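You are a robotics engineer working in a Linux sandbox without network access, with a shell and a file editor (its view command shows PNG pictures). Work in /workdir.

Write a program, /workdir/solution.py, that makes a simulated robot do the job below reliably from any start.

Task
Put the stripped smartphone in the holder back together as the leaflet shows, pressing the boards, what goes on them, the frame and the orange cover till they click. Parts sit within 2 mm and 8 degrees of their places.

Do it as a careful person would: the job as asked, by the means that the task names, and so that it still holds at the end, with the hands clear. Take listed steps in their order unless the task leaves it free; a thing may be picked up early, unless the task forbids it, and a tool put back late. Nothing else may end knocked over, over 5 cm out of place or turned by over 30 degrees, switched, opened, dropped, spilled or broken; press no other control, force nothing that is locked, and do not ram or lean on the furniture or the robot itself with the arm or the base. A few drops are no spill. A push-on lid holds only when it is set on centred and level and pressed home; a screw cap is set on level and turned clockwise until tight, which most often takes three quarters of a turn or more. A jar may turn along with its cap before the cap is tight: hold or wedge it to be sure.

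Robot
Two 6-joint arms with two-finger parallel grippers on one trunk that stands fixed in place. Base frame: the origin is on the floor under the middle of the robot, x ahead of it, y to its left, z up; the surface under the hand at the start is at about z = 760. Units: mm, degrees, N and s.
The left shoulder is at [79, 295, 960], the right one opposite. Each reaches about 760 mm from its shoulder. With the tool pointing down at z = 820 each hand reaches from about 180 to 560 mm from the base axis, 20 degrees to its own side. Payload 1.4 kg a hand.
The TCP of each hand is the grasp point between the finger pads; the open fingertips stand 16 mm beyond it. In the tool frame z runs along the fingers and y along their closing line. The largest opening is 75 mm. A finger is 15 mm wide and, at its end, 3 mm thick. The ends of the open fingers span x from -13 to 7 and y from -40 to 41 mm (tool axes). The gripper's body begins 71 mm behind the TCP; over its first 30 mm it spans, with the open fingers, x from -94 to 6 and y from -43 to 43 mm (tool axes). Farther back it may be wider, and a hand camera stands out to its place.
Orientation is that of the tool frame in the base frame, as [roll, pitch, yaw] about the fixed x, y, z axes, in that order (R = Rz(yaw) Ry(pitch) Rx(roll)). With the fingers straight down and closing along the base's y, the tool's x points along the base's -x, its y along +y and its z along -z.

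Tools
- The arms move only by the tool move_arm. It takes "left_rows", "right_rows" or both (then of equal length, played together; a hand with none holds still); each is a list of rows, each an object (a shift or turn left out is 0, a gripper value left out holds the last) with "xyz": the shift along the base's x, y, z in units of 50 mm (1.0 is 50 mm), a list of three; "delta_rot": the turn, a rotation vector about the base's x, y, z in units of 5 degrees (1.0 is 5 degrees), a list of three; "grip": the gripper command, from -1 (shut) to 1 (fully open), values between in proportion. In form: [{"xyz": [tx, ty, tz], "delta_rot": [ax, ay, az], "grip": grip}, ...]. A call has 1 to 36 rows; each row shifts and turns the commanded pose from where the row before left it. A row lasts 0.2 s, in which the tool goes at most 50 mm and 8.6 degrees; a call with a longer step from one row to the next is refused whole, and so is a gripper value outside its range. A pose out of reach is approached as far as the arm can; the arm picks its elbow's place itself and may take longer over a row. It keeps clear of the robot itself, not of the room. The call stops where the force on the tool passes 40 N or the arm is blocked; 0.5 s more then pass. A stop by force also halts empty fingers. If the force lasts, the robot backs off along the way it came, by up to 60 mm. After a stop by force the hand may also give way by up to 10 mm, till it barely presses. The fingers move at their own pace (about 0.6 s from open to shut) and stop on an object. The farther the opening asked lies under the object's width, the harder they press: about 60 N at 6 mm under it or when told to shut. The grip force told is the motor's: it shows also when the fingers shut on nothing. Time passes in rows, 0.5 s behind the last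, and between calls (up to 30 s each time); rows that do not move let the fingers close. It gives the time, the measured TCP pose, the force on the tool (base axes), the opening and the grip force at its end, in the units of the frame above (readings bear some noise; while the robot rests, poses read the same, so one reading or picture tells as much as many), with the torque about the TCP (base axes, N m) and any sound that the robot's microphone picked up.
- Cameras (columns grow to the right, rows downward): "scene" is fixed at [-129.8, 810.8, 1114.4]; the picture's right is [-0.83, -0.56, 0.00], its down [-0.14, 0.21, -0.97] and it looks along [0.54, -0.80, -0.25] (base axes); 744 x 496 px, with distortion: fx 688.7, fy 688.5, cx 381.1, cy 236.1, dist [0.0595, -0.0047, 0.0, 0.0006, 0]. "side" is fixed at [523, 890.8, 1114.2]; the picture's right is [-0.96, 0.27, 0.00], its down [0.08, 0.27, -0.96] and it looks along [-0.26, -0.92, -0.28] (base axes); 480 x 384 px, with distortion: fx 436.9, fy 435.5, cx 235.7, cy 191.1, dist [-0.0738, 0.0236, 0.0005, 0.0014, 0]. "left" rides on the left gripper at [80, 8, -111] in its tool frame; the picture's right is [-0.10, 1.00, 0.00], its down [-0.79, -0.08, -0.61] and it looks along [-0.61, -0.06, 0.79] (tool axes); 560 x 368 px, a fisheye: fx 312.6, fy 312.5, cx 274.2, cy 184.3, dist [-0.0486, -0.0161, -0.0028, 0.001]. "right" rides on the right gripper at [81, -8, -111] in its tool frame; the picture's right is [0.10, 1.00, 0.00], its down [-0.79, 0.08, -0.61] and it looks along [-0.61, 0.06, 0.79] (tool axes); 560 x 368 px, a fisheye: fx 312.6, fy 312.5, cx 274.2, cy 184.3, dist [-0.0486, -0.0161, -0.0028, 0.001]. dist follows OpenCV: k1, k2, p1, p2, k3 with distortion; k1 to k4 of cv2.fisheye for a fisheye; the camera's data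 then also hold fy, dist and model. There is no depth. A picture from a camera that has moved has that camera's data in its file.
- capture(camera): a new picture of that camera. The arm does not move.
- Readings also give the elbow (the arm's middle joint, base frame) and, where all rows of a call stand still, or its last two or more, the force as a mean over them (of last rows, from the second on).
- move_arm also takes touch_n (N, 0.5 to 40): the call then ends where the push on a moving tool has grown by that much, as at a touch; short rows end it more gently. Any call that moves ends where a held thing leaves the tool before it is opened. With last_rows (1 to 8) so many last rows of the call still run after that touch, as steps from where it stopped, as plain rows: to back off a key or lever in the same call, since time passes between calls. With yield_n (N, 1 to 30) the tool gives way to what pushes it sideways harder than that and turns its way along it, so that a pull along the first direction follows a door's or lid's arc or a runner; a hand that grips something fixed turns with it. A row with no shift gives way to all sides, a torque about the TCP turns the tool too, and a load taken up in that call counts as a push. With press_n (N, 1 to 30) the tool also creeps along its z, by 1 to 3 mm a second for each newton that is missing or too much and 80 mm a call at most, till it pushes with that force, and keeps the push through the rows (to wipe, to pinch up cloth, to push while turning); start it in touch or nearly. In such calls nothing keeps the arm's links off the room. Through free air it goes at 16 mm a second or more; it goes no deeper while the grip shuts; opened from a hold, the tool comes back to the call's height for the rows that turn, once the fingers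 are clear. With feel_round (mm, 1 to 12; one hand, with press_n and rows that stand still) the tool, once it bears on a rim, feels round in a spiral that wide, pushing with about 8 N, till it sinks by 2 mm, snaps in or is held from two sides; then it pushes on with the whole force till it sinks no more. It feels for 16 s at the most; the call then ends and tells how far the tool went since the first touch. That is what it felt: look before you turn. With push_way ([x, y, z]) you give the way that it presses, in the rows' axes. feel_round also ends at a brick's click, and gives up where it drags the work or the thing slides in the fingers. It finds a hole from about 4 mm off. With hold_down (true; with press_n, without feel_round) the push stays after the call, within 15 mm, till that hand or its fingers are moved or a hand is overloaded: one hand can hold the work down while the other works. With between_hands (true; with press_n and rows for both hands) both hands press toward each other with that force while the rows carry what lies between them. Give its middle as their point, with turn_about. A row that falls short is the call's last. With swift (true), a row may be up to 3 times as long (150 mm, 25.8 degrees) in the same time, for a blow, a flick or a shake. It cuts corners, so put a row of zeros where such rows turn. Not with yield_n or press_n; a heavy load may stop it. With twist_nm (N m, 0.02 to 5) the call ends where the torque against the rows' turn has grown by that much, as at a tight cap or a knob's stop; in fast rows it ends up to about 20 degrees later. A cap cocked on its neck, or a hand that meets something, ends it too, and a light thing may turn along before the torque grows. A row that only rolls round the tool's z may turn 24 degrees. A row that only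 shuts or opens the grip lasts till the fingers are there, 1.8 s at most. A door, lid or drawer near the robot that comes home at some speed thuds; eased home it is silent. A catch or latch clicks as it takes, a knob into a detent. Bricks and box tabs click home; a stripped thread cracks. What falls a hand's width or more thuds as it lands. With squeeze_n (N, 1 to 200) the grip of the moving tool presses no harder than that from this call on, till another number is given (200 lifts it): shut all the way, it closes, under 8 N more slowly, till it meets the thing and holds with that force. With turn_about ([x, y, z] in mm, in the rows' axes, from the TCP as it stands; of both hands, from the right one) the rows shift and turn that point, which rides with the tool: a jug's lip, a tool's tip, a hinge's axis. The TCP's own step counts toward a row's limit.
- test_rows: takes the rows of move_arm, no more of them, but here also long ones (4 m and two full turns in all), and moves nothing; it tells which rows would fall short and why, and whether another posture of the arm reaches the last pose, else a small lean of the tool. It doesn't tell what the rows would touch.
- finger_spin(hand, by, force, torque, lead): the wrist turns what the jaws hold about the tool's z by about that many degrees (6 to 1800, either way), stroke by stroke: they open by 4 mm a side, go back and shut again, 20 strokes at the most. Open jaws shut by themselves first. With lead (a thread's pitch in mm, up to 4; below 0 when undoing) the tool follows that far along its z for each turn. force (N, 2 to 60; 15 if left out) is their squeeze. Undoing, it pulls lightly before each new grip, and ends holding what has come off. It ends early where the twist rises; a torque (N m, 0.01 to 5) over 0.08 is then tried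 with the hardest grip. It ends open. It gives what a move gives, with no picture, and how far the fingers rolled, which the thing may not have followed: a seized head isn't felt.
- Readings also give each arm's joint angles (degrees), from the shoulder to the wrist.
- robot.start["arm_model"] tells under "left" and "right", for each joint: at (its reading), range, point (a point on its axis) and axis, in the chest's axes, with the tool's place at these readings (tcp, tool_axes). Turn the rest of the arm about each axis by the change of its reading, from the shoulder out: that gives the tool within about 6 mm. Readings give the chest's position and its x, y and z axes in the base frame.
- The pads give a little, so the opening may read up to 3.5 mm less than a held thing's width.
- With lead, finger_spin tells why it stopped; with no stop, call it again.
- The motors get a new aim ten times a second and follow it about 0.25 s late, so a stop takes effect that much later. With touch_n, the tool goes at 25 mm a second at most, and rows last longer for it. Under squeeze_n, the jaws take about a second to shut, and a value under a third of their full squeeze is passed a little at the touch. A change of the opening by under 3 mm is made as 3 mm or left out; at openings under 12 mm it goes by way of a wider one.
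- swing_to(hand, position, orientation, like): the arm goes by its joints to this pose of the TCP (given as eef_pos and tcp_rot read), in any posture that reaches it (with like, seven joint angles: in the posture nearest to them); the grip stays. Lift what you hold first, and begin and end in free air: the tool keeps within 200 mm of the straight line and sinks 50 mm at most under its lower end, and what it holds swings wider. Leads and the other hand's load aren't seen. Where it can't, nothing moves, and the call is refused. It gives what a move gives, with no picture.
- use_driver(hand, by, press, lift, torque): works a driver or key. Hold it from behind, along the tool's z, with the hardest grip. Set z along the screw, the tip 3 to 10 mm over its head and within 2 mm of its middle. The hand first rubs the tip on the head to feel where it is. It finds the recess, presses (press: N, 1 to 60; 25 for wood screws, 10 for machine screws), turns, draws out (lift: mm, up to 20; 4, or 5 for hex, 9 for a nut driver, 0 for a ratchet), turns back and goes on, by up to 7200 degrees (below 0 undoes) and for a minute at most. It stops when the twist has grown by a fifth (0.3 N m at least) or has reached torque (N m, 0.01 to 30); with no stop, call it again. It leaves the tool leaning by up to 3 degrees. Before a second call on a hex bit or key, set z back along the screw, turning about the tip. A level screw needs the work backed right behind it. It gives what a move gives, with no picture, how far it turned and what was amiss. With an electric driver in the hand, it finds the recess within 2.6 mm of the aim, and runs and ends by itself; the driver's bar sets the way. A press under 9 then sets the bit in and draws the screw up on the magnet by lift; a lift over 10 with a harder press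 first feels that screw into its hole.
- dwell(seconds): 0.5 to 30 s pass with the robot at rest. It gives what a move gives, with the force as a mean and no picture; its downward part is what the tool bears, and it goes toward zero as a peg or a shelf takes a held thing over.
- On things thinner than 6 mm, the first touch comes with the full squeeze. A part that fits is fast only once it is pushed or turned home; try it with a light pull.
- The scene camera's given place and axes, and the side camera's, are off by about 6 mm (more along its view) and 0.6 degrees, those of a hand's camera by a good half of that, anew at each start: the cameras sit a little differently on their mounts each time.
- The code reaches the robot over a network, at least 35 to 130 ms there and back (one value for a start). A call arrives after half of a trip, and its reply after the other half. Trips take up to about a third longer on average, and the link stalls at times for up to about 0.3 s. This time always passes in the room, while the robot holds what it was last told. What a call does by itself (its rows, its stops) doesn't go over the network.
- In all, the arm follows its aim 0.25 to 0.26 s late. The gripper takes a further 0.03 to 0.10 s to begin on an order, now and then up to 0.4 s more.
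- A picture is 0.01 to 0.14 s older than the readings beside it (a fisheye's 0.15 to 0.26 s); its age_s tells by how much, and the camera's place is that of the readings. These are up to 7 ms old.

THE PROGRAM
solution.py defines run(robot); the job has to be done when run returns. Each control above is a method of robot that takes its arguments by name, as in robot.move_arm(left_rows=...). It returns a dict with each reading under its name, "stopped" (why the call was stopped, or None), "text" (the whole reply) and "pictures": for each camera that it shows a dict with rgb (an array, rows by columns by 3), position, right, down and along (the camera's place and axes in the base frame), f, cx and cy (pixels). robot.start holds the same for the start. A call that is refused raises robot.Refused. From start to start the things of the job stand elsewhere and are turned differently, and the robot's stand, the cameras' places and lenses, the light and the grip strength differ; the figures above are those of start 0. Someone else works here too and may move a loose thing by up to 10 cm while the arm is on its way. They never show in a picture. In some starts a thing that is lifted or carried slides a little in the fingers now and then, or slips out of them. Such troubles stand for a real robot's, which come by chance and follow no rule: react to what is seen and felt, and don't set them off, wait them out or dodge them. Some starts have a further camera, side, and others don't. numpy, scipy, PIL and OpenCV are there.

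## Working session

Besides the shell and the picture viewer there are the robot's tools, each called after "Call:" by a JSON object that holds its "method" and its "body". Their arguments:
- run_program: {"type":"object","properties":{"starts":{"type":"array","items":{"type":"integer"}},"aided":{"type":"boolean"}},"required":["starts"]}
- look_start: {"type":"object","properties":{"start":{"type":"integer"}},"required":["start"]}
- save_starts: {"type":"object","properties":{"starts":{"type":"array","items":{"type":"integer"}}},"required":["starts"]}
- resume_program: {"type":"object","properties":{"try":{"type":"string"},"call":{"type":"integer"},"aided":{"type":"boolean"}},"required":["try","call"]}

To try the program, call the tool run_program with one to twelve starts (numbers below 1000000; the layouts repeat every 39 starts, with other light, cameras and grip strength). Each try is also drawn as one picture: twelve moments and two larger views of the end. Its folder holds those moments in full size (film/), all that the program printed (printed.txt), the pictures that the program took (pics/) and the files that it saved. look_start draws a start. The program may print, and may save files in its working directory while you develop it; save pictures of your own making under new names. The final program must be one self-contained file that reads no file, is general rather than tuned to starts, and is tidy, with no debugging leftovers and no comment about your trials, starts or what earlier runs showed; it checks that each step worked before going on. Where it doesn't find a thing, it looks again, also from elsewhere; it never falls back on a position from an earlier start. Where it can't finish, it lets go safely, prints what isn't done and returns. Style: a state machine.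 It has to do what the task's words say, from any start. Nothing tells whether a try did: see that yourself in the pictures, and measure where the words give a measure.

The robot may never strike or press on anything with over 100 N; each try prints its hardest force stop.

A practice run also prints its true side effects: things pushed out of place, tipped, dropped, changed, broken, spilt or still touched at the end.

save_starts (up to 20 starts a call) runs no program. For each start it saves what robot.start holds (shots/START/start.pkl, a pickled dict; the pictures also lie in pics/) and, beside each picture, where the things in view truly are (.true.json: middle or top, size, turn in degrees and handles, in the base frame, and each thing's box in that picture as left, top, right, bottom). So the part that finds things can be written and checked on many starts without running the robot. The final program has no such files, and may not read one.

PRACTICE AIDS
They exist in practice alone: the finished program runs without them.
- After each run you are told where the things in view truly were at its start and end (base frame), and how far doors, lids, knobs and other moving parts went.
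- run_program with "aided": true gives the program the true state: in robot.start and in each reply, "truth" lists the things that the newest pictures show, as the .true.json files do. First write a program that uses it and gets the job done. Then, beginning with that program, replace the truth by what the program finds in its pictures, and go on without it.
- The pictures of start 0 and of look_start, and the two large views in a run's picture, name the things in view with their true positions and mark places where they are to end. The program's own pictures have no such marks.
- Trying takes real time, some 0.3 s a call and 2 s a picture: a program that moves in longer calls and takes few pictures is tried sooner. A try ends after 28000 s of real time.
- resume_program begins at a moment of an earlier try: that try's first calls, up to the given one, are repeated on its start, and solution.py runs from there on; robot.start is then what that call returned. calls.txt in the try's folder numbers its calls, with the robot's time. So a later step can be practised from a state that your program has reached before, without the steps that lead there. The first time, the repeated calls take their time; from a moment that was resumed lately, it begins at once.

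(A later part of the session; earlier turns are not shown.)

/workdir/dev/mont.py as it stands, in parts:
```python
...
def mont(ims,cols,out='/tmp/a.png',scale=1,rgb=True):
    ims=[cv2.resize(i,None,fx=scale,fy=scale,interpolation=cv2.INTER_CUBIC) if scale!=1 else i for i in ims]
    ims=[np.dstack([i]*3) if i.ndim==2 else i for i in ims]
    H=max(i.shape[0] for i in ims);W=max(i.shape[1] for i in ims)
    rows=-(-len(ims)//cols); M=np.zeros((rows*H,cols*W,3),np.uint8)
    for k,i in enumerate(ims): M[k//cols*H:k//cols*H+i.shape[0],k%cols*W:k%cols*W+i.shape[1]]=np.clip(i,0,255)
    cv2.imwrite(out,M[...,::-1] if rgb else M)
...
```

```bash
cd /workdir/dev/src; cat 40_arm.py
```

```text
# ---------------------------------------------------------------- an arm

class Trouble(Exception):
    """A step that didn't go as planned."""


class Chain:
    """An arm's joints as its motors reckon them, in the base frame."""

    def __init__(self, start, name):
        model = start["arm_model"][name]
        chest = pose(np.array(start["chest axes"]).T, start["chest position"])
        self.used = [i for i, (low, high) in enumerate(model["range"]) if high > low]
        self.zero = np.array(model["at"])[self.used] * DEG
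        self.limits = np.array(model["range"])[self.used].T * DEG
        self.points = apply(chest, model["point"])[self.used]
        self.axes = unit(np.array(model["axis"]) @ chest[:3, :3].T)[self.used]
        self.tool = chest @ pose(np.array(model["tool_axes"]).T, model["tcp"])
        self.tool[:3, :3] = Rotation.from_matrix(self.tool[:3, :3]).as_matrix()

    def forward(self, q):
        """The tool's pose and its Jacobian."""
        rotation, place, axes, points = np.eye(3), np.zeros(3), [], []
        for axis, point, angle in zip(self.axes, self.points, q - self.zero):
            axes.append(rotation @ axis)
            points.append(rotation @ point + place)
            rotation = rotation @ spin(axis, angle)
            place = points[-1] - rotation @ point
        tool = pose(rotation, place) @ self.tool
        a, r = np.array(axes).T, (tool[:3, 3] - np.array(points)).T
        return tool, np.array([a[1] * r[2] - a[2] * r[1], a[2] * r[0] - a[0] * r[2], a[0] * r[1] - a[1] * r[0], *a])

    def solve(self, goal, q, margin=0.0):
        """Joint angles for a pose, sought from q on; None where it is out of reach."""
        weights, last = np.array([1, 1, 1, 200, 200, 200.0]), math.inf
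        for count in range(60):
            tool, jacobian = self.forward(q)
            miss = miss_between(tool, goal) * weights
            size = np.linalg.norm(miss)
            if size < 0.01:
                return q
            if count > 8 and size > 0.97 * last:
                break
            a, last = jacobian * weights[:, None], size
            change = np.linalg.solve(a.T @ a + np.eye(6) * (0.1 + 5 * size), a.T @ miss)
            q = np.clip(q + change * min(1, 0.5 / np.abs(change).max()), self.limits[0] + margin, self.limits[1] - margin)
        return None


class Arm:
    """One arm with its hand and camera. Poses are those of the true hand, in the mat frame.

    A Kalman filter learns from each picture of the bench how the true hand differs from the
    readings: the base's pose, joint offsets, sag, the tool's seat and the joints' passing play.
    """

    BASE, OFFSET, SAG, SEAT, PLAY = slice(0, 6), slice(6, 12), slice(12, 15), slice(15, 21), slice(21, 27)
    PLAY_SPREAD = np.array([0.16, 0.1, 0.12, 0.24, 0.2, 0.2]) * DEG
    KICK = np.array([0.3, 1.2, 0.7, 0.3, 0.3, 0.6]) * DEG       # a passing push of the aim that overcomes friction
    LEAST = np.array([0.03, 0.04, 0.08, 0.08, 0.08, 0.2]) * DEG     # smaller steps aren't worth a kick
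    STIFFNESS = np.array([80, 80, 80, 10, 10, 10.0]) * 1000     # N mm a radian

    def __init__(self, robot, name):
        self.robot, self.name = robot, name
        self.side = 1 if name == "left" else -1
        self.chain = Chain(robot.start, name)
        self.read(robot.start)
        self.aim = self.q.copy()
        self.mount = inverse(self.reading) @ View(robot.start["pictures"][name]).camera
        self.base = np.eye(4)
        self.state = np.zeros(27)
        self.state[[4, 7]] = -0.8 * DEG, 0.65 * DEG
        self.spread = np.diag(np.concatenate([
            [20, 30, 5, 0.5 * DEG, 0.5 * DEG, 3 * DEG], np.array([1, 1, 1.5, 2.5, 2.5, 2.5]) * DEG,
            np.full(3, 0.7 * DEG), [0.5, 0.5, 0.5, 0.25 * DEG, 0.25 * DEG, 0.25 * DEG], self.PLAY_SPREAD]) ** 2)
        self.seen_at = self.q.copy()
        self.kick = self.KICK.copy()
        self.load = np.zeros(6)     # the part of the aim that makes the hand press
        self.rest = self.chain.solve(hand_pose((270, 340 * self.side, 1000), 10 * self.side), self.q)

    # -- where the hand is

    def read(self, reply):
        self.reply = reply
        angles = Rotation.from_euler("xyz", reply[self.name + "_tcp_rot"], degrees=True)
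        self.reading = pose(angles.as_matrix(), reply[self.name + "_eef_pos"])
        joints = np.array(reply[self.name + "_joint angles"])[self.chain.used] * DEG
        tool, jacobian = self.chain.forward(joints)
        weights = np.repeat([1 / 0.04, 1 / (0.035 * DEG)], 3)
        slopes = jacobian * weights[:, None]
        self.q = joints + np.linalg.solve(slopes.T @ slopes + np.eye(6) / (0.05 * DEG) ** 2,
                                          slopes.T @ (weights * miss_between(tool, self.reading)))
        self.force = np.array(reply.get(self.name + "_mean force", reply[self.name + "_force"]))
        self.opening = reply[self.name + "_width"]

    def slack(self, q, state):
        """True joint angles less the read ones."""
        slack = state[self.OFFSET] + state[self.PLAY]
        slack[1:4] += state[self.SAG] * [math.sin(q[1]) + math.sin(q[1] + q[2]) - 1.5,
                                        math.sin(q[1] + q[2]) - 0.8, math.cos(q[1] + q[2] + q[3]) + 0.9]
        return slack

    def hand_at(self, q, state=None):
        state = self.state if state is None else state
        tool = self.chain.forward(q + self.slack(q, state))[0]
        return from_twist(state[self.BASE]) @ self.base @ tool @ from_twist(state[self.SEAT])

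    @property
    def hand(self):
        return self.hand_at(self.q)

    @property
    def shoulder(self):
        return apply(self.base, self.chain.points[0])

    def joints_for(self, hand, near=None, margin=2.0):
        """The readings at which the true hand has this pose, or None."""
        tool = inverse(from_twist(self.state[self.BASE]) @ self.base) @ hand @ inverse(from_twist(self.state[self.SEAT]))
        if near is None:
            out = tool[:3, 3] - 44 * tool[:3, 0] - 170 * tool[:3, 2] - self.chain.points[0]
            bearing = math.atan2(out[1], out[0])
            roll = (math.atan2(-tool[0, 1], tool[1, 1]) - bearing + math.pi) % (2 * math.pi) - math.pi
            near = np.array([bearing * self.chain.axes[0, 2], 0.8, 1.2, 1.1, 1.57, roll * self.chain.axes[5, 2]])
        q = self.chain.solve(tool, near, -4 * DEG)
        if q is None:
            return None
        q = q - self.slack(q, self.state)
        low, high = self.chain.limits
        return q if np.all(q > low + margin * DEG) and np.all(q < high - margin * DEG) else None

    def capture(self):
        """A picture from the hand's camera, with the readings that belong to it."""
        view = View(self.robot.capture(camera=self.name)["pictures"][self.name])
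        view.q, view.opening = self.q, self.opening
        return view

    def locate(self, view, edges):
        """Finds the bench in a picture, learns from it, and gives the view its true camera pose."""
        if self.load.any():     # a hand that presses is bent, and teaches nothing
            known = self.state.copy(), self.spread.copy(), self.seen_at, self.load
            self.load = np.zeros(6)
            self.spread[self.PLAY, self.PLAY] += np.diag((2 * self.PLAY_SPREAD) ** 2)
            self.locate(view, edges)
            self.state, self.spread, self.seen_at, self.load = known
            return view
        kept = np.ones(27)
        kept[self.PLAY] = 0.9 * np.exp(-np.abs(view.q - self.seen_at) / (1.5 * DEG))
        self.state, self.spread, self.seen_at = self.state * kept, self.spread * np.outer(kept, kept), view.q
        self.spread[self.PLAY, self.PLAY] += np.diag((1 - kept[self.PLAY] ** 2) * self.PLAY_SPREAD ** 2)
        hand = self.hand_at(view.q)
        view.camera = hand @ self.mount
        view.hide_hand(self.mount, view.opening, 3)
        slopes = np.array([to_twist(hand @ inverse(self.hand_at(view.q, self.state + nudge))) / 1e-4
                           for nudge in 1e-4 * np.eye(27)]).T
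        information = np.linalg.inv(slopes @ self.spread @ slopes.T)
        fit = fit_edges([(view, edges)], np.eye(4), information, (6, 4, 2.5, 1.5))
        if fit.share < 0.5 or np.trace(np.linalg.inv(information)[:3, :3]) > 10 ** 2:
            tries = [fit_edges([(view, edges)], guess, information, (10, 7, 4, 2.5, 1.5), np.eye(4))
                     for guess in find_bench(view)]
            fit = max([fit] + tries, key=lambda f: f.matched)
        view.located = fit.matched > 40 and fit.share > 0.3
        view.fit = fit
        if view.located:
            gain = self.spread @ slopes.T @ information
            self.state = self.state + gain @ to_twist(fit.pose)
            self.spread = self.spread - gain @ (np.linalg.inv(information) - np.linalg.inv(fit.information)) @ gain.T
            self.spread = (self.spread + self.spread.T) / 2
            view.camera = inverse(fit.pose) @ view.camera
            left = inverse(self.hand_at(view.q)) @ view.camera @ inverse(self.mount)
            self.state[self.SEAT] = to_twist(from_twist(self.state[self.SEAT]) @ left)
        view.hand = view.camera @ inverse(self.mount)
        return view

    def find_mount(self, views):
        """Learns from the fingers' outlines how the camera truly sits on the hand."""
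        for view in views:
            view.camera = np.eye(4)
        sights = [(view, moved(finger_edges(view.opening), inverse(self.mount))) for view in views]
        tries = [fit_edges(sights, shift(x, y), certainty((2, 2, 4), 0.2), (8, 5, 3, 2, 1.5), np.eye(4))
                 for x in (-3, 0, 3) for y in (-3, 0, 3)]
        fit = max(tries, key=lambda f: f.matched)
        self.mount = self.mount @ inverse(fit.pose)
        return fit

    # -- room

    def clearance(self, hand, opening=FULL_OPENING):
        """How far the hand's body keeps from the bench, the leaflet and the robot's stand."""
        hull = apply(hand, HAND_HULL)
        over_holder = np.all(np.abs(hull[:, :2]) < np.array(HOLDER[:2]) + 30, axis=1)
        gaps = [(hull[:, 2] - np.where(over_holder, 32, 14)).min()]
        hull = np.vstack([hull, apply(hand, finger_corners(opening, 1)), apply(hand, finger_corners(opening, -1))])
        aside = np.maximum(LEAFLET_SPAN[0] - hull[:, 1], hull[:, 1] - LEAFLET_SPAN[1]) - 25
        gaps.append(np.maximum((hull - LEAFLET_FOOT) @ LEAFLET_NORMAL, aside).min())
        hull = apply(inverse(self.base), hull)
        gaps.append(np.maximum(hull[:, 0] - STAND_FRONT, hull[:, 2] - STAND_TOP).min() - 10)
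        gaps.append(np.linalg.norm(np.abs(hull[:, :2]) - np.abs(self.chain.points[0, :2]), axis=1).min() - PILLAR)
        return min(gaps)

    def reach(self, hand, opening=FULL_OPENING, near=None):
        """Joint angles for a pose that leaves the hand room, or None."""
        return self.joints_for(hand, near) if self.clearance(hand, opening) > 3 else None

    def above(self, q):
        """Postures that lead from this one up to the travelling height."""
        hand, postures = self.hand_at(q), []
        inward = unit((self.shoulder - hand[:3, 3]) * [1, 1, 0])
        while hand[2, 3] < TRAVEL_Z - 1:
            rise = min(TRAVEL_Z - hand[2, 3], 25.0)
            for draw in (0, 0.3, 0.7, 1.5):
                higher = shift(*(rise * (UP + draw * inward))) @ hand
                found = self.joints_for(higher, postures[-1] if postures else q, 0.5)
                if found is not None and found[2] > min(q[2], 14 * DEG) - DEG:
                    break
            else:
                break
            hand = higher
            postures.append(found)
        return postures

    def passable(self, start, end):
        ends = [self.hand_at(start), self.hand_at(end)]
        hands = [self.hand_at(start + (end - start) * part) for part in np.linspace(0, 1, 14)[1:-1]]
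        return (min(map(self.clearance, hands)) > min(15, *(self.clearance(hand) - 3 for hand in ends))
                and min(hand[2, 3] for hand in hands) > min(TRAVEL_Z, *(hand[2, 3] for hand in ends)) - 8)

    def route(self, end):
        """Postures that lead to a goal over everything on the bench."""
        out, back = [self.aim] + self.above(self.aim), [end] + self.above(end)
        ways = [[]]
        for part in (0.3, 0.6, 1.0):
            ways.append([q + part * (self.rest - q) * [0, 1, 1, 1, 1, 0] for q in (out[-1], back[-1])])
        for way in ways:
            stops = [out[-1]] + way + [back[-1]]
            if all(self.passable(a, b) for a, b in zip(stops, stops[1:])):
                break
        return out[1:] + way + back[::-1]

    # -- moving

    def rows(self, path):
        tools = [self.chain.forward(q)[0] for q in [self.aim, *path]]
        return [{"xyz": ((b[:3, 3] - a[:3, 3]) / 50).tolist(),
                 "delta_rot": (to_vector(b[:3, :3] @ a[:3, :3].T) / (5 * DEG)).tolist()}
                for a, b in zip(tools, tools[1:])]

    def play(self, path, opening=None, **options):
        """Sends joint angles as rows."""
        rows = self.rows(path)
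        if opening is not None:
            rows[0]["grip"] = float(np.clip(2 * opening / FULL_OPENING - 1, -1, 1))
        for chunk in np.array_split(rows, math.ceil(len(rows) / 36)):
            self.read(self.robot.move_arm(**{self.name + "_rows": list(chunk)}, **options))
            if self.reply["stopped"]:
                self.aim, self.load = self.q.copy(), np.zeros(6)
                return False
        self.aim = np.array(path[-1])
        return True

    def ramp(self, stops, speed=35.0, start=None):
        """Joint angles from the aim through these postures, in steps that a row can make."""
        path = []
        for start, end in zip([self.aim if start is None else start] + stops, stops):
            knots = [self.chain.forward(start + (end - start) * part)[0] for part in np.linspace(0, 1, 7)]
            steps = np.array([apart(a, b) for a, b in zip(knots, knots[1:])])
            count = max(1, math.ceil(6.3 * (steps / (speed, min(7.5, speed))).max()))
            path += [start + (end - start) * i / count for i in range(1, count + 1)]
        return path

    def travel(self, end, opening=None):
        """Goes to a posture through free air."""
        for _ in range(3):
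            path = self.ramp(self.route(end))
            way = np.sign(end - ([self.aim] + path)[max(len(path) - 3, 0)])
            went = self.play(path + [end + 0.7 * way * self.kick, end], opening)
            if went and np.all(np.array(apart(self.hand, self.hand_at(end))) < (14, 3)):
                return
            self.aim = self.q.copy()
        raise Trouble(f"the {self.name} arm can't get to its goal")

    def slopes(self, point, q):
        """How a point of the hand moves, and the hand turns, with each joint."""
        jacobian = np.kron(np.eye(2), self.base[:3, :3]) @ self.chain.forward(q + self.slack(q, self.state))[1]
        jacobian[:3] += np.cross(jacobian[3:].T, self.hand_at(q)[:3, :3] @ point).T
        return jacobian

    def step(self, stops, speed=12.0, opening=None, first=()):
        """Moves through these postures, with a kick that frees the joints from friction."""
        end = stops[-1]
        change = end - ([self.q] + stops)[-2]
        way = np.sign(change) * (np.abs(change) > self.LEAST)
        path = self.ramp([*first, *(q + way * self.kick for q in self.ramp(stops, speed, self.q))])
        if not self.play(path + [end, end], opening):
            raise Trouble(f"the {self.name} hand met something")

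    def line(self, goal, point=TIP):
        """Postures that carry a point of the hand straight to where it is in a pose."""
        start, stops = self.hand @ shift(*point), [self.q]
        miss = miss_between(start, goal @ shift(*point))
        count = math.ceil(max(np.linalg.norm(miss[:3]) / 12, np.linalg.norm(miss[3:]) / (3 * DEG), 0.1))
        for part in np.arange(1, count + 1) / count:
            there = pose(from_vector(part * miss[3:]) @ start[:3, :3], start[:3, 3] + part * miss[:3])
            stops.append(self.joints_for(there @ shift(*-point), stops[-1], 1.0))
            if stops[-1] is None:
                raise Trouble(f"the {self.name} arm doesn't reach that far")
        return stops[1:]

    def glide(self, goal, point=TIP, speed=12.0, opening=None):
        self.aim = self.q.copy()
        self.step(self.line(goal, point), speed, opening)

    def servo(self, goal, mm, degrees=1.0, point=TIP, tries=10):
        """Brings a point of the hand to where it is in a pose near by; tells whether it got within the tolerance."""
        tolerance = np.concatenate([np.broadcast_to(mm, 3), np.broadcast_to(degrees, 3) * DEG])
        weights = tolerance[:3].min() / tolerance
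        for count in range(tries + 1):
            miss = miss_between(self.hand @ shift(*point), goal @ shift(*point))
            self.aim, self.count = self.q.copy(), count
            if np.abs(miss / tolerance).max() < 1 + max(count - tries / 2, 0) / tries:
                return True
            if count == tries:
                return False
            if np.linalg.norm(miss[:3]) > 5 or np.linalg.norm(miss[3:]) > 2.5 * DEG:
                self.glide(goal, point)
                continue
            slopes = self.slopes(point, self.q) * weights[:, None]
            reluctance = np.diag(np.array([0.2, 0.3, 1, 0.6, 1, 0.8]) * (1 if count else 0.3) / DEG) ** 2
            change = np.linalg.solve(slopes.T @ slopes + reluctance, slopes.T @ (weights * miss))
            before = self.q
            self.step([self.aim + change * (0.7 if count else 0.9)])
            made, asked = (self.q - before) * np.sign(change), np.abs(change) > 1.5 * self.LEAST
            self.kick *= np.where(asked & (made < 0.2 * np.abs(change)), 1.08, 1)
            self.kick *= np.where(asked & (made > 1.5 * np.abs(change) + self.LEAST), 0.88, 1)
            self.kick = np.clip(self.kick, 0.6 * self.KICK, 1.7 * self.KICK)

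    def land(self, drop, point=TIP):
        """Goes straight down onto what lies this far below, and stays lightly on it."""
        self.aim = self.q.copy()
        self.step(self.line(shift(z=-drop - 3.5) @ self.hand, point), 3.0)
        self.load = self.aim - self.q

    def bear(self, forces, point=TIP, stops=None, **options):
        """Presses with these forces in turn at a point of the hand, which meanwhile passes through postures."""
        anchor, path = self.aim - self.load - self.q, []
        for force, q in zip(forces, stops or [self.q] * len(forces)):
            self.load = self.slopes(point, q)[:3].T @ force / self.STIFFNESS
            path.append(anchor + q + self.load)
        if not self.play(self.ramp(path) + path[-1:], **options):
            raise Trouble(f"the {self.name} hand met something")

    def lift(self, rise, opening=None):
        """Stops pressing and rises straight."""
        self.load = np.zeros(6)
        self.step(self.line(shift(z=rise) @ self.hand), 8, opening, self.ramp([self.q]) + [self.q])

    def grip(self, opening, squeeze):
        self.play([self.aim] * (2 + min(5, int(abs(opening - self.opening) / 3))), opening, squeeze_n=squeeze)

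    def park(self):
        if np.abs(self.q - self.rest).max() > 3 * DEG:
            self.travel(self.rest)
```

```bash
cd /workdir/dev/src; cat 50_grasp.py 60_plan.py; cat /workdir/solution.py; cd ..; cat pre.py devrun.py t_plan.py over.py zoom.py
```

```text
# ---------------------------------------------------------------- grasps

def finger_points(opening):
    """Points over the lower ends of both fingers."""
    zs, backs, thicks = np.array(FINGER_SECTIONS)[::-1].T
    rows = []
    for z in TIP_Z - np.array([0, 1.5, 3, 5, 7.5, 10, 14, 18, 23, 29, 36]):
        back, thick = np.interp(z, zs, backs), np.interp(z, zs, thicks)
        rows += itertools.product(np.linspace(back, TIP_HALF, 7), opening / 2 + np.linspace(0, thick, 3), [z])
    return np.vstack([rows, np.array(rows) * [1, -1, 1]])


def tip_corners(opening):
    return np.array(list(itertools.product((-TIP_HALF, TIP_HALF), np.outer((-1, 1), opening / 2 + np.array([0, TIP_THICK])).flat,
                                           [TIP_Z])))


def gap_to(points, obstacles):
    """The least distance of points from blocks, given as (pose, [low corners, high corners]) pairs."""
    gap = math.inf
    for placed, blocks in obstacles:
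        local = apply(inverse(placed), points)[:, None]
        beyond = np.maximum(blocks[:, 0] - local, local - blocks[:, 1])
        gap = min(gap, (np.linalg.norm(np.maximum(beyond, 0), axis=2) + np.minimum(beyond.max(2), 0)).min())
    return gap


@dataclass
class Grasp:
    grip: Grip
    hand: np.ndarray        # in the part's frame
    lean: float
    cost: float


def make_grasps(part, grip, attitude, lean, floors):
    """Ways to lay the pads on a grip's faces: the fullest one, and some to either side of it.

    The floors are pairs of an upward direction in the part's frame and the height over the part's
    lowest point that the fingertips have to keep in it.
    """
    along = np.eye(3)[1 - grip.axis]
    half = np.array([grip.length / 2, np.ptp(grip.z) / 2])
    middle = np.array([*grip.middle, np.mean(grip.z)])
    basis = np.array([along, UP])
    slides = np.unique(np.round(np.r_[np.arange(-9, 9.1, 1.0), np.linspace(-0.7, 0.7, 5) * half[0]]))
    places = np.array(list(itertools.product(slides, np.arange(-7.5, 7.6, 0.25))))
    origins = middle + places @ basis - TIP_Z * attitude[:3, 2]
    corners = apply(attitude, tip_corners(grip.width))
    kept = np.all([origins @ up + (corners @ up).min() >= (part.corners @ up).min() + height for up, height in floors], 0)
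    origins, places = origins[kept], places[kept]
    counts = np.array([math.ceil(2 * half[0]), 7])
    face = (np.indices(counts).reshape(2, -1).T + 0.5) / counts * 2 * half - half
    x, _, z = np.moveaxis((middle + face @ basis - origins[:, None]) @ attitude[:3, :3], 2, 0)
    inside = np.clip(np.minimum.reduce([TIP_Z - z, TIP_HALF - x, 0.75 * (x + TIP_HALF) + 0.66 * (TIP_Z - z)]) / 0.8 + 0.5, 0, 1)
    areas = inside.mean(1) * 4 * half.prod()
    off = np.abs(inside @ face[:, 0]) / (inside.sum(1) + 1e-6)
    merits = np.sqrt(np.minimum(areas, 45)) - 3 * off / max(half[0], 6) + 0.02 * origins[:, 2]
    merits[areas < 3] = -math.inf
    grasps = []
    while len(grasps) < 5 and np.isfinite(merits).any():
        best = merits.argmax()
        grasps.append(Grasp(grip, shift(*origins[best]) @ attitude, lean, grip.cost - merits[best]))
        merits[np.abs(places[:, 0] - places[best, 0]) < max(1.9, 0.3 * half[0])] = -math.inf
    return [grasp for grasp in grasps if grasp.cost < grasps[0].cost + 2.5]


LEANS = (-30, -15, 0, 10, 20, 30, 38)


def upright_grasps(part):
    """The grasps with which a part can be set on its seat."""
    return [grasp for grip in part.grips for bearing in ((90, -90), (0, 180))[grip.axis] for lean in LEANS
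            for grasp in make_grasps(part, grip, hand_pose((0, 0, 0), bearing, lean), lean, [(UP, grip.floor)])]


# ---------------------------------------------------------------- what lies where

def block(x0, x1, y0, y1, z0, z1):
    return np.array([[x0, y0, z0], [x1, y1, z1]], float)


GROUND = np.array([block(*MAT, -20, 0), block(-225, 600, -900, 900, -40, TABLE_Z)])
HOLDER_BLOCKS = np.array([block(-HOLDER[0], HOLDER[0], -HOLDER[1], HOLDER[1], 0, HOLDER[2]),
                          block(-10, 10, -112, -HOLDER[1], 0, 19), block(-29.5, 29.5, -70, 70, 0, FLOOR_Z),
                          *[block(*jaw, 0, JAW_Z) for jaw in JAWS]])
STAND_Z = 6.8


class Bench:
    """What is known of the parts' places."""

    def __init__(self):
        self.parts = make_parts()
        self.poses = {}
        self.seated = []
        self.holder = np.eye(4)

    def seat(self, part):
        return (self.seat(part.on) if part.on else self.holder) @ part.seat

    def obstacles(self, without, near):
        """The things about a place that the fingers may meet."""
        things = [(np.eye(4), GROUND), (self.holder, HOLDER_BLOCKS)]
        for part in self.parts:
            if part.stand and part is not without:
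                things.append((shift(*part.stand), np.array([block(*np.outer(part.half + 1, (-1, 1)).flat, 0, STAND_Z)])))
            placed = self.poses.get(part)
            if part is not without and placed is not None and np.linalg.norm(placed[:2, 3] - near[:2]) < part.radius + 80:
                things.append((placed, part.blocks))
        return things


# ---------------------------------------------------------------- planning

CORNERS = np.array([(1, 1), (1, -1), (-1, 1), (-1, -1)], float)
HOVER = 22.0


def entry(part, way):
    """A part's pose over its seat, tipped so that one corner dips in short of its own corner of the seat."""
    short = np.minimum(2.2, 0.46 * part.half)
    tilt = np.clip(1.1 / (2 * part.half - short), np.minimum(2.6 * DEG, 1.6 / part.half), 8 * DEG)
    corner = way * part.half
    return shift(*(corner - way * short)) @ pose(from_vector(np.array([-way[1] * tilt[1], way[0] * tilt[0], 0]))) @ shift(*-corner)


def strain(q):
    """How badly a posture suits fine work."""
    return math.inf if q is None or q[2] < 16 * DEG else (max(0, 60 - q[2] / DEG) / 16) ** 2


@dataclass
class Hold:
    """An arm's way to hold a part."""
    arm: Arm
    grasp: Grasp
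    cost: float
    ways: list = None       # the corners by which it can then go into its seat, best first
    turned: np.ndarray = None       # the pose of the part as it is to be picked
    opening: float = 0.0


def seat_holds(bench, arms, part):
    """The holds with which a part can be put into its seat, best first."""
    goal, holds = bench.seat(part), []
    things = bench.obstacles(part, goal[:3, 3])[2:]
    for grasp, arm in itertools.product(upright_grasps(part), arms):
        width = grasp.grip.width
        q = arm.reach(goal @ grasp.hand, width + 4)
        if strain(q) == math.inf or arm.reach(shift(z=12) @ goal @ grasp.hand, width + 4, q) is None:
            continue
        room = gap_to(apply(goal @ grasp.hand, finger_points(width + 3)), things)
        ways = []
        for way in CORNERS:
            tipped = shift(z=0.8) @ goal @ entry(part, way)
            cost = strain(arm.reach(shift(z=4) @ tipped @ grasp.hand, width, q))
            if cost < math.inf:
                gap = min(gap_to(apply(tipped @ grasp.hand, finger_points(width)), things),
                          gap_to(apply(tipped, part.skirt), things) + 0.7)
                ways.append((cost + 2 * max(0, 1.5 - gap), len(ways), way))
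        ways = sorted(ways)[:2] + [w for w in sorted(ways)[2:] if w[0] < min(ways)[0] + 2]
        if ways and room > -1:
            cost = grasp.cost + abs(grasp.lean) / 25 + strain(q) / 2 + np.mean([w[0] for w in ways[:2]]) + 2 * max(0, 1 - room)
            holds.append(Hold(arm, grasp, cost + 2 * (len(ways) < 2), [w[2] for w in ways]))
    return sorted(holds, key=lambda hold: hold.cost)


def pick_cost(hold, placed, things):
    """What it costs to take a part as it lies with a hold, and how wide to open for it."""
    hand, width = placed @ hold.grasp.hand, hold.grasp.grip.width
    q = hold.arm.reach(hand, width + 10)
    if strain(q) == math.inf or hold.arm.reach(shift(z=HOVER) @ hand, width + 10, q) is None:
        return math.inf, 0
    best = math.inf, 0
    for spare in (10, 7, 4):
        opening = min(width + spare, FULL_OPENING)
        gap = gap_to(apply(hand, finger_points(opening)), things)
        best = min(best, (math.inf if gap < 0.3 else strain(q) + (10 - spare) / 4 + 1.5 * max(0, 1.4 - gap), opening))
        if gap > 1.4:
            break
    return best


def best_pick(bench, holds, part, placed):
    """The best of these holds for taking a part as it lies, or None."""
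    things, best = bench.obstacles(part, placed[:3, 3]), None
    for hold in holds:
        if best and hold.cost > best.cost:
            break
        for symmetry in part.turns():
            cost, opening = pick_cost(hold, placed @ symmetry, things)
            if hold.cost + cost < (best.cost if best else math.inf):
                best = Hold(hold.arm, hold.grasp, hold.cost + cost, hold.ways, placed @ symmetry, opening)
    return best
import sys; sys.path.insert(0,'/workdir/dev')
from pre import *
from t_plan import true_pose
def tw(m): return to_twist(m)*[1,1,1,57.3,57.3,57.3]
LISTS={32:['vibra','charging','loudsp'],4:['logic','shield','wide'],28:['headph','battery','mid fr'],10:['earp','logic','main'],1:['headph','selfie','battery'],8:['vibra','charging','loudsp'],
 5:['selfie','logic','sim'],30:['earp','logic','shield']}
def fit_held(views,part,grasp,ex):
    ax=grasp.grip.axis;sp=np.array([1.2,1.2,.25]);sp[ax]=.3;an=np.array([.6,.6,.8]);an[ax]=1.5
    along=np.eye(3)[1-ax]
    T=[fit_part(views,part,ex@shift(*(d*along)),certainty(sp,an),(2,1.5,1.5),ex) for d in (0,-1.2,1.2,-2.4,2.4)]
    return max(T,key=lambda f:f.matched*(1-.02*np.linalg.norm((inverse(ex)@f.pose)[:3,3])**2))
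def run(robot):
    robot=devrun.Rec(robot); s=devrun.startno(); TR=truth(s)
    arms=setup(robot);b=Bench();var=s
    for p in b.parts: b.poses[p]=true_pose(p,TR)[0]
    def see(a,part,p,info,frozen=False,reach=6):
        v=a.capture()
        if frozen: v.hand=a.hand;v.camera=v.hand@a.mount;v.hide_hand(a.mount,v.opening,2)
        else: a.locate(v,BENCH_EDGES)
        keep(v,a.name,part.name)
        plan=Plan(v,p[:3,3],part.radius+30,.5 if part.radius<20 else 1)
        sc,q=search(plan,part,p[:3,3],reach,heading(p)+np.array([-8,0,8]))
        f=fit_part([v],part,q,info);v.part=f.pose
        return f,sc
    for part in b.parts:
      if not any(part.name.startswith(n) for n in LISTS[s]): continue
      if part.on and part.on not in b.seated: continue
      try:
        name=part.name;h=best_pick(b,seat_holds(b,arms,part),part,b.poses[part])
        if not h or true_pose(part,TR)[1]: P(name,'no plan');continue
        a,g,p,op=h.arm,h.grasp,h.turned,h.opening;w=g.grip.width;goal=b.seat(part);z0=0 if part.stand else p[2,3]
        for o in arms:
            if o is not a: o.park()
        P(name,a.name,'bearing',round(heading(g.hand@FINGERS_DOWN)),'lean',g.lean,'t',robot.t)
        wide=min(75,max(op,2*part.half[g.grip.axis]+2*abs(g.grip.middle[g.grip.axis])+22)) if part.stand else op
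        a.travel(a.joints_for(shift(z=HOVER)@p@g.hand),wide)
        info=certainty([2,2,.1],[.2,.2,8])
        f,sc=see(a,part,p,info);p=f.pose
        if sc<1: P('  not there',sc);continue
        a.servo(shift(z=5)@p@g.hand,(1.5,1.5,2.5))
        f,sc=see(a,part,p,info,False,3);p=shift(*f.pose[:3,3])@turn('z',heading(f.pose))
        low=lambda: apply(a.hand,tip_corners(wide))[:,2].min()-z0
        a.land(low());z1=low();a.bear([[0,0,-3],[0,0,-6]]);z=low();P('  touch',round(z1,2),round(z,2),a.force,a.q/DEG)
        p=shift(z=z+.5)@p;a.lift((p@g.hand)[2,3]-a.hand[2,3]+.5,op)
        f,sc=see(a,part,p,info,True,3);p=shift(*f.pose[:3,3])@turn('z',heading(f.pose))
        ok=a.servo(p@g.hand,(1.2,1.2,.45),1.5);P('  at grasp',ok,a.count,tw(inverse(p@g.hand)@a.hand))
        before=inverse(a.hand)@p
        a.grip(0,45);P('  shut',a.opening,tw(inverse(p@g.hand)@a.hand));a.lift(HOVER)
        if a.opening<w-3: P('  empty');continue
        HV=[]
        def inhand(v):
            u=View.__new__(View);u.__dict__.update(v.__dict__);u.camera=a.mount;u.hide_hand(a.mount,v.opening,1);HV.append(u)
        inhand(a.capture())
        ex=inverse(g.hand);ex[[0,2],3]=before[[0,2],3]
        f=fit_held(HV,part,g,ex);held=f.pose;P('  held',round(f.share,2),tw(inverse(ex)@held),'vs plan',tw(g.hand@held))
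        pt=held[:3,3];del b.poses[part]
        def rel():
            v=a.locate(a.capture(),BENCH_EDGES);keep(v,a.name,part.name);v.part=v.hand@held;inhand(v)
            return tw(inverse(goal)@v.hand@held)
        tip=lambda:(inverse(goal)@a.hand@held)[:3,3]
        a.travel(a.joints_for(shift(z=12)@goal@g.hand));rel();snap=False;P('  q',a.q/DEG,'t',robot.t)
        n=4
        for k in range(n):
            var+=1;N,F=((4,5),(5,7),(3,5))[var%3]
            way=h.ways[k%len(h.ways)];c=np.r_[way*part.half,0];tilted=goal@entry(part,way)
            a.servo(shift(z=5)@tilted@inverse(held),(1.5,1.5,2),point=apply(held,c));rel()
            f=fit_held(HV[-2:],part,g,held);P('   held',round(f.share,2),tw(inverse(held)@f.pose)[:3]);held=f.pose
            pc=apply(held,c);at=lambda:apply(inverse(goal)@a.hand,pc)-c
            a.servo(shift(z=3.7)@tilted@inverse(held),(.7,.7,1.2),.7,point=pc);hv=at()
            a.land(hv[2],pc);L=[at()]
            side=np.zeros(2)
            for ax in ((0,1),(1,0))[k%2]:
                FF=[]
                for u in (0,.4,.6,.8,1,1):
                    side[ax]=way[ax]*F*u;FF.append(np.r_[side,-N])
                side[ax]=way[ax]*1.2;FF.append(np.r_[side,-N])
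                a.bear(FF,pc);L.append(at()*np.r_[way,1])
            sn=rel()
            P('  way',way,(N,F),a.count,'hover',hv*np.r_[way,1],'landed',L[0]*np.r_[way,1],'drag',*L[1:],'seen',sn[:3]*np.r_[way,1])
            lv=pose(goal[:3,:3],apply(a.hand,pc)-goal[:3,:3]@c-[0,0,.5])@inverse(held)
            stops=a.line(lv,pc);a.bear([np.r_[way*1.2,-N]]*len(stops),pc,stops)
            e=rel();z=tip();hd=a.reply.get('heard')
            a.bear([np.r_[-way*u,-3] for u in (0,1.5,3,3)],pt);wig=(tip()-z)*np.r_[way,1];hd=hd or a.reply.get('heard')
            P('     level',e,'wiggle',wig,hd)
            if hd: snap=True;break
            if part.clicks and k>=n-2 and np.abs(e[:2]).max()<2:
                a.bear([[0,0,-u] for u in (4,8,12,16,20,24,26)],pt);P('  press',a.force,a.reply.get('heard'),tip())
                if a.reply.get('heard'): break
            if k<n-1: a.lift(6)
        a.bear([[0,0,-1.5]],pt);a.grip(w+2.5,10);P('  opened',a.opening-w);a.lift(15);a.grip(min(75,w+40),45)
        f,sc=see(a,part,goal,certainty([1,1,1],[3,3,3]),reach=1.5);P('  final',round(sc,2),round(f.share,2),tw(inverse(goal)@f.pose),'t',robot.t)
        b.poses[part]=goal;b.seated.append(part)
      except Trouble as e: P('trouble',e);break
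      save()
    for a in arms: a.park()
import sys; sys.path.insert(0,'/workdir/dev')
import devrun,pickle,time
from truth import truth
S=devrun.load(); globals().update({k:v for k,v in S.__dict__.items() if not k.startswith('__')})
np.set_printoptions(precision=2,suppress=True,linewidth=200)
_log=[]
def P(*a):
    if not _log: _log.append(open('log.txt','w'))
    print(*a,file=_log[0],flush=True)
OUT=[]
def keep(v,*tag): v.tag=tag;OUT.append(v);return v
def save(): pickle.dump([v.__dict__|{'fit':None} for v in OUT],open('views.pkl','wb'))
def setup(robot,which=(0,1)):
    arms=[Arm(robot,n) for n in('left','right')]
    mat=find_mat([View(p) for p in robot.start['pictures'].values()],766)
    for a in arms: a.base=inverse(mat)
    for a in arms[::-1]: a.park()
    for a in [arms[i] for i in which]:
        V=[];k=0
        for x,y,b,l in [(-90,0,0,0),(-70,110,0,-10),(-70,250,15,-10),(-150,260,0,-15),(-150,100,-20,-15),(-40,30,-30,20)]:
            q=None
            for ll in (0,10,20,30):
                if q is None: q=a.reach(hand_pose((x,y*a.side,100),b*a.side,l+ll))
            if q is None: continue
            a.travel(q,(70,20,45)[k%3]);k+=1;V.append(a.capture())
        f=a.find_mount(V);P('mount',f.matched,f.share,to_twist(f.pose))
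        for v in V: keep(a.locate(v,BENCH_EDGES),a.name,'survey')
        a.park()
    return arms
"""dev harness: loads src/*.py into one namespace, records every call"""
import glob,pickle,os,time,sys,traceback
sys.path.insert(0,'/workdir/dev')
def load(d='/workdir/dev/src'):
    import types
    m=types.ModuleType('sol');sys.modules['sol']=m
    for f in sorted(glob.glob(d+'/*.py')): exec(compile(open(f).read(),f,'exec'),m.__dict__)
    return m
class Rec:
    def __init__(s,robot):
        s.robot=robot;s.start=robot.start;s.Refused=robot.Refused;s.n=0;s.f=open('rec.pkl','wb');s.put('start',{},robot.start);s.t=0;s.truth=robot.start.get('truth')
    def put(s,name,kw,r): pickle.dump((name,kw,r),s.f);s.f.flush()
    def __getattr__(s,name):
        def call(**kw):
            s.n+=1
            try: r=getattr(s.robot,name)(**kw)
            except s.Refused as e: s.put(name,kw,{'refused':str(e)}); raise
            s.t=r.get('t',s.t);s.put(name,kw,r)
            if r.get('truth'): s.truth=r['truth']
            return r
        return call
def records(run):
    f=open(f'/workdir/runs/{run}/rec.pkl','rb')
    while True:
        try: yield pickle.load(f)
        except EOFError: return
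def startno(): return int(os.getcwd().split('start')[-1].split('_')[0])
class Stub:
    def __init__(s,start): s.start={k:v for k,v in start.items()}
from pre import *
from cam import O
def true_pose(part,TR):
    t=[t for n,t in TR.items() if n.endswith(part.name)][0]
    z=6.8 if part.stand else t['foot_top_z'][0]-766
    return shift(*t['w'][:2],z)@turn('z',t['yaw']+90),t['tilt']
if __name__=='__main__':
  for s in map(int,sys.argv[1:]):
    st=pickle.load(open(f'/workdir/shots/{s}/start.pkl','rb'))
    arms=[Arm(devrun.Stub(st),n) for n in('left','right')]
    for a in arms:a.base=inverse(shift(O[s][0]-15,O[s][1]-135,766))
    b=Bench();TR=truth(s);print('start',s,O[s])
    for p in b.parts: b.poses[p]=true_pose(p,TR)[0]
    for p in b.parts:
        t=time.time();H=seat_holds(b,arms,p);h=best_pick(b,H,p,b.poses[p])
        d=lambda h:h and (h.arm.name,h.grasp.grip.axis,round(heading(h.grasp.hand@FINGERS_DOWN)),h.grasp.lean,round(h.cost,1),len(h.ways),h.opening)
        print(f'{p.name:18}',len(H),d(H[0] if H else None),'|',d(h),'tilt',true_pose(p,TR)[1],round(time.time()-t,1))
        b.poses[p]=b.seat(p)
"""over.py RUN partprefix [max]: overlays of fitted part edges on the kept views"""
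from pre import *
from mont import mont
def loadviews(run):
    out=[]
    for d in pickle.load(open(f'/workdir/runs/{run}/views.pkl','rb')):
        v=View.__new__(View);v.__dict__.update(d);out.append(v)
    return out
def draw(v,part,p,k=5,half=None,edges=None,plain=False):
    c=v.pixels(apply(p,part.middle));half=half or int(max(30,part.radius*2.6))
    M=np.array([[k,0,k*(half-c[0])],[0,k,k*(half-c[1])]],float)
    im=cv2.warpAffine(v.rgb,M,(2*half*k,2*half*k),flags=cv2.INTER_CUBIC);im=np.clip(im*1.3,0,255).astype(np.uint8)
    if not plain:
        E=part.edges_from(apply(inverse(p),v.camera[:3,3]));px=v.pixels(apply(p,E[:,:3]));ok=v.shows(px)
        sight=unit(apply(inverse(p),v.camera[:3,3])-E[:,:3]);ok&=((sight*E[:,12:15]).sum(1)>.03)|((sight*E[:,15:18]).sum(1)>.03)
        for u in px[ok]@M[:,:2].T+M[:,2]: cv2.circle(im,tuple(int(round(x)) for x in u),1,(0,255,0),-1)
    return im[::-1,::-1].copy()
if __name__=='__main__':
    ims=[]
    for run in sys.argv[1].split(','):
        part=[p for p in make_parts() if p.name.startswith(sys.argv[2])][0]
        V=[v for v in loadviews(run) if v.tag[1]==part.name and hasattr(v,'part')]
        idx=eval(sys.argv[3]) if len(sys.argv)>3 else range(len(V))
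        ims+=[draw(V[i],part,V[i].part,5 if part.radius<20 else 2) for i in idx]
    mont(ims,max(1,1800//ims[0].shape[1]))
"""zoom.py RUN n1 n2 ... : crops round the fingertips of program pictures (by index in the pics folder order)"""
import sys,glob,cv2,numpy as np
from mont import mont
run=sys.argv[1];F=sorted(glob.glob(f'/workdir/runs/{run}/pics/*.png'));ims=[]
for k in sys.argv[2:]:
    f=F[int(k)];im=cv2.imread(f)[::-1,::-1][60:290,130:430]
    im=cv2.resize(im,None,fx=2,fy=2,interpolation=cv2.INTER_CUBIC);cv2.putText(im,f.split('/')[-1][:-4],(5,20),0,.6,(0,255,255),2);ims.append(im)
mont(ims,3,rgb=False)
```

```bash
cd /workdir/runs; ls -d 021*; cat 021_start32/log.txt | cut -c1-200 | head -60; ls 021_start32/pics | tr '\n' ' '; cat /workdir/dev/mont.py /workdir/dev/truth.py
```

```text
021_start1
021_start10
021_start28
021_start30
021_start32
021_start4
021_start5
021_start8
mount 664.239198837264 0.8626483101782649 [ 0.6   0.28  1.26  0.   -0.   -0.  ]
mount 648.4034114442358 0.8420823525249815 [ 2.17  0.93 -0.1   0.01  0.   -0.01]
vibration motor right bearing 90 lean 0 t 45.1
  touch 0.07 -0.21 [-1.1 -0.8  5.6] [  8.76  23.04 126.92  32.88  92.33 109.03]
  at grasp True 3 [-0.07 -0.86  0.33  0.15 -0.11 -0.82]
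  shut 8.2 [-0.27 -0.8   0.23  0.17 -0.1  -0.83]
  held 0.81 [-0.11  0.55  0.02  0.38 -0.03 -0.  ] vs plan [-0.11  0.47  0.36  0.38 -0.03 -0.  ]
  q [ 32.08  45.43  78.36  58.24  91.81 -58.73] t 78.2
   held 0.7 [0.03 0.05 0.02]
  way [1. 1.] (4, 5) 4 hover [-1.73 -2.31  4.49] landed [-2.11 -2.64 -0.36] drag [ 2.13 -0.7  -1.43] [ 2.24  1.42 -1.98] seen [0.37 1.42 0.14]
     level [ 0.67  1.67 -0.65 -1.22  0.35  0.31] wiggle [-3.48 -3.73  0.49] None
   held 0.66 [-0.05 -0.02 -0.  ]
  way [ 1. -1.] (5, 7) 2 hover [-2.41 -1.98  3.94] landed [-3.93 -1.54  0.67] drag [-13.54  29.4   -4.53] [16.47  2.06 -3.09] seen [17.81  4.33 -1.64]
     level [15.84 -4.39 -1.55  0.44  1.02 -0.47] wiggle [-1.78 -3.95  0.23] None
   held 0.75 [ 0.07 -0.2  -0.01]
  way [-1.  1.] (3, 5) 2 hover [-2.44 -1.84  3.73] landed [-2.57 -2.78 -0.01] drag [13.69 -5.52 -1.5 ] [12.39  0.97 -1.99] seen [13.35  2.22 -0.61]
     level [-13.8    2.43  -1.21  -0.86  -0.46   0.13] wiggle [-1.77 -7.99  0.34] None
   held 0.62 [-0.   -0.08 -0.  ]
  way [-1. -1.] (4, 5) 1 hover [-1.67 -2.47  2.77] landed [-1.29 -1.88 -0.57] drag [-0.28 -0.27 -0.92] [ 1.73 -0.32 -1.31] seen [ 0.48 -1.08  0.4 ]
     level [-0.81  0.75 -0.48  1.18  0.03 -0.16] wiggle [-3.65 -3.88  0.24] None
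  opened 2.6500000000000004
  final 1.55 0.66 [-0.64  0.21  0.04 -0.62 -1.39 16.01] t 154.0
charging board right bearing 0 lean 0 t 154.0
  touch 0.13 -0.91 [ 0.4 -0.2  5.5] [13.36 50.18 79.14 53.52 92.06 12.59]
  at grasp True 6 [ 0.62  0.72  0.16  0.02 -0.29 -0.08]
  shut 4.6 [ 0.61  0.41 -0.13  0.1  -0.16  0.04]
  held 0.11 [-1.97 -0.03 -0.06  0.04 -0.08 -0.3 ] vs plan [-1.43 -0.03  0.12  0.04 -0.08 -0.3 ]
  q [24.82 45.29 78.86 58.22 91.82 24.06] t 184.9
   held 0.24 [ 0.88 -0.46 -0.06]
  way [1. 1.] (5, 7) 9 hover [-1.25 -2.38  5.05] landed [-0.64 -2.19  4.51] drag [ 1.46 -2.15  4.26] [ 1.25 -0.83  4.38] seen [ 0.57 -2.08  6.37]
     level [ 0.42 -2.27  5.97 -1.25 -0.04 -0.05] wiggle [-3.   -4.16  0.58] None
   held 0.3 [-1.24 -0.46 -0.07]
  way [ 1. -1.] (3, 5) 10 hover [-4.1  -1.05  5.41] landed [-3.91 -1.38  5.09] drag [-3.57 -0.76  5.11] [-2.9  -0.6   4.92] seen [-3.78 -0.38  7.09]
     level [-3.99  0.68  6.46  0.6   0.53  0.62] wiggle [-1.7  -2.27  0.49] None
   held 0.27 [-0.54  0.27  0.01]
  way [-1.  1.] (4, 5) 10 hover [-2.4  -1.06  4.2 ] landed [-2.38 -1.06  3.91] drag [-1.8  -1.45  3.91] [-1.87 -1.06  3.84] seen [-2.24 -0.18  5.57]
     level [ 2.45 -0.38  6.12 -0.51 -0.61 -0.11] wiggle [-1.36 -1.7  -0.07] None
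   held 0.24 [-1.7   0.27 -0.1 ]
  way [-1. -1.] (5, 7) 10 hover [-1.04  0.02  4.87] landed [-0.67 -0.31  4.72] drag [-1.33  0.77  4.45] [-0.66  0.05  4.79] seen [-0.72  1.01  6.25]
     level [ 0.86 -0.76  6.44  0.77 -0.35  0.19] wiggle [-1.67 -1.73 -0.15] None
  press [-3.4 -3.5 32.7] None [ 0.26 -0.33  2.29]
  opened 2.5999999999999996
  final 0.79 0.25 [-6.3   4.28  1.27 -0.9  -2.43 -0.92] t 319.8
loudspeaker right bearing 0 lean 0 t 319.8
  touch 0.36 0.17 [0.2 0.9 4.5] [47.16 50.48 77.56 53.46 91.81 37.87]
  at grasp True 2 [-0.54 -0.22 -0.29 -0.08 -0.22  0.54]
  shut 16.8 [-0.41 -0.3  -0.37 -0.01 -0.21  0.46]
  held 0.7 [ 0.9   0.05 -0.03 -0.09  0.92  0.2 ] vs plan [ 0.3   0.05 -0.31 -0.09  0.92  0.2 ]
  q [26.6  42.56 82.87 56.32 91.96 25.12] t 348.3
   held 0.67 [-0.05  0.12 -0.04]
  way [1. 1.] (3, 5) 3 hover [-2.08 -1.8   2.98] landed [-3.29 -5.16 -2.46] drag [ 7.56 -5.69 -3.08] [ 6.98 -4.58 -3.17] seen [ 6.44 -6.05 -1.4 ]
     level [ 6.47 -5.7  -1.18 -0.57  0.19 -0.12] wiggle [-10.4   -6.62  -0.01] None
   held 0.6 [-0.01  0.02  0.03]
  way [ 1. -1.] (4, 5) 8 hover [-2.07 -2.01  2.95] landed [-1.12 -2.1   1.07] drag [-0.76 12.94 -2.15] [12.11  6.26 -0.87] seen [12.67  6.75  0.39]
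     level [12.41 -6.52 -0.88  0.41  0.67 -0.37] wiggle [-27.95 -19.12   1.82] None
   held 0.59 [ 0.    0.   -0.02]
  way [-1.  1.] (5, 7) 2 hover [-1.77 -2.78  2.58] landed [-2.96 -2.6  -2.96] drag [ 2.21 -2.5  -3.25] [ 2.11  1.62 -3.05] seen [ 1.24  0.71 -1.63]
     level [-1.5   0.58 -2.49 -0.64 -0.64 -0.19] wiggle [-8.86 -5.33  0.19] None
  press [ 1.6  0.6 23.9] None [ 4.26 -3.82 -5.06]
   held 0.57 [ 0.09 -0.02 -0.03]
000_left.json 000_left.png 000_right.json 000_right.png 000_scene.json 000_scene.png 000_side.json 000_side.png 005_left.json 005_left.png 007_left.json 007_left.png 009_left.json 009_left.png 012_left.json 012_left.png 014_left.json 014_left.png 016_left.json 016_left.png 020_right.json 020_right.png 023_right.json 023_right.png 025_right.json 025_right.png 027_right.json 027_right.png 030_right.json 030_right.png 032_right.json 032_right.png 037_right.json 037_right.png 041_right.json 041_right.png 046_right.json 046_right.png 054_right.json 054_right.png 057_right.json 057_right.png 060_right.json 060_right.png 070_right.json 070_right.png 072_right.json 072_right.png 077_right.json 077_right.png 085_right.json 085_right.png 087_right.json 087_right.png 093_right.json 093_right.png 100_right.json 100_right.png 102_right.json 102_right.png 108_right.json 108_right.png 114_right.json 114_right.png 116_right.json 116_right.png 123_right.json 123_right.png 126_right.json 126_right.png 128_right.json 128_right.png 132_right.json 132_right.png 143_right.json 143_right.png 145_right.json 145_right.png 147_right.json 147_right.png 162_right.json 162_right.png 164_right.json 164_right.png 174_right.json 174_right.png 189_right.json 189_right.png 191_right.json 191_right.png 206_right.json 206_right.png 221_right.json 221_right.png 223_right.json 223_right.png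 235_right.json 235_right.png 250_right.json 250_right.png 252_right.json 252_right.png 260_right.json 260_right.png 263_right.json 263_right.png 268_right.json 268_right.png 272_right.json 272_right.png 277_right.json 277_right.png 280_right.json 280_right.png 282_right.json 282_right.png 289_right.json 289_right.png 291_right.json 291_right.png 300_right.json 300_right.png 313_right.json 313_right.png 315_right.json 315_right.png 319_right.json 319_right.png 325_right.json 325_right.png 327_right.json 327_right.png 334_right.json 334_right.png 341_right.json 341_right.png 343_right.json 343_right.png 350_right.json 350_right.png import sys,pickle,cv2,numpy as np
def mont(ims,cols,out='/tmp/a.png',scale=1,rgb=True):
    ims=[cv2.resize(i,None,fx=scale,fy=scale,interpolation=cv2.INTER_CUBIC) if scale!=1 else i for i in ims]
    ims=[np.dstack([i]*3) if i.ndim==2 else i for i in ims]
    H=max(i.shape[0] for i in ims);W=max(i.shape[1] for i in ims)
    rows=-(-len(ims)//cols); M=np.zeros((rows*H,cols*W,3),np.uint8)
    for k,i in enumerate(ims): M[k//cols*H:k//cols*H+i.shape[0],k%cols*W:k%cols*W+i.shape[1]]=np.clip(i,0,255)
    cv2.imwrite(out,M[...,::-1] if rgb else M)
if __name__=='__main__':
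    d=pickle.load(open(sys.argv[1],'rb')); idx=eval(sys.argv[2]); 
    mont([d['pics'][i]['rgb'][::-1,::-1] for i in idx],int(sys.argv[3]),scale=float(sys.argv[4]))
import json,glob,numpy as np
from cam import O
def truth(s):
    s%=39;D={}
    for f in glob.glob(f'/workdir/shots/{s}/pics/*.true.json'):
        for t in json.load(open(f))['things']:
            D[t['name']]=dict(t,w=np.array(t['centre'])-[O[s][0]-15,O[s][1]-135,766])
    return D
if __name__=='__main__':
    TT=[truth(s) for s in range(39)]
    for n in TT[0]:
        W=np.array([t[n]['w'] for t in TT]);B=np.array([t[n]['centre'] for t in TT])
        if W[:,0].std()<1: continue
        d=np.minimum(np.hypot(B[:,0]-60,B[:,1]-300),np.hypot(B[:,0]-60,B[:,1]+300))
        print(n,'x',W[:,0].min(),W[:,0].max(),'y',W[:,1].min(),W[:,1].max(),'reach',np.sort(d)[[0,-3,-2,-1]].round())
        print('    odd',[(s,*t[n]['w'].astype(int).tolist(),int(t[n]['yaw']),t[n]['tilt']) for s,t in enumerate(TT) if t[n]['tilt'] or t[n]['w'][2]<2])
        print('    far',[(s,*t[n]['w'][:2].astype(int).tolist()) for s,t in enumerate(TT) if t[n]['w'][0]>40 and abs(t[n]['w'][1])<240])
    def corners(t):
        a=np.radians(t['yaw']);R=np.array([[np.cos(a),-np.sin(a)],[np.sin(a),np.cos(a)]]);u=np.linspace(-.5,.5,41)
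        p=np.vstack([np.c_[u,u*0+k] for k in(-.5,.5)]+[np.c_[u*0+k,u] for k in(-.5,.5)])*t['size'][:2]
        return p@R.T+t['w'][:2]
    G=[]
    for s,t in enumerate(TT):
        t=dict(t,holder=dict(yaw=0,size=[80,177],w=np.zeros(3)));N=list(t);C={n:corners(t[n]) for n in N}
        for i,a in enumerate(N):
            for b in N[:i]:
                d=np.linalg.norm(C[a][:,None]-C[b][None],axis=2).min()
                if d<6: G.append((round(float(d),1),s,a[:6],b[:6]))
    print(sorted(G))
```

```bash
cd /workdir/dev; cat > zoom.py <<'EOF'
"""zoom.py RUN n1 n2 ... : crops round the fingertips of program pictures (by call number; a-b ranges); -f full pictures"""
import sys,glob,cv2,numpy as np
from mont import mont
full='-f' in sys.argv; A=[a for a in sys.argv[1:] if a!='-f']
run=A[0];F=sorted(glob.glob(f'/workdir/runs/{run}/pics/*.png'),key=lambda f:int(f.split('/')[-1].split('_')[0]));ims=[]
N=[int(f.split('/')[-1].split('_')[0]) for f in F]
for k in A[1:]:
  a,b=(list(map(int,k.split('-')))*2)[:2]
  for f,n in zip(F,N):
    if not a<=n<=b: continue
    im=cv2.imread(f)[::-1,::-1].copy()
    if not full: im=cv2.resize(im[70:280,150:430],None,fx=2,fy=2,interpolation=cv2.INTER_CUBIC)
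    cv2.putText(im,f.split('/')[-1][:-4],(5,20),0,.6,(0,255,255),2);ims.append(im)
mont(ims,3,rgb=False)
EOF
python3 zoom.py 021_start32 123-164
```

```text
(no output)
```

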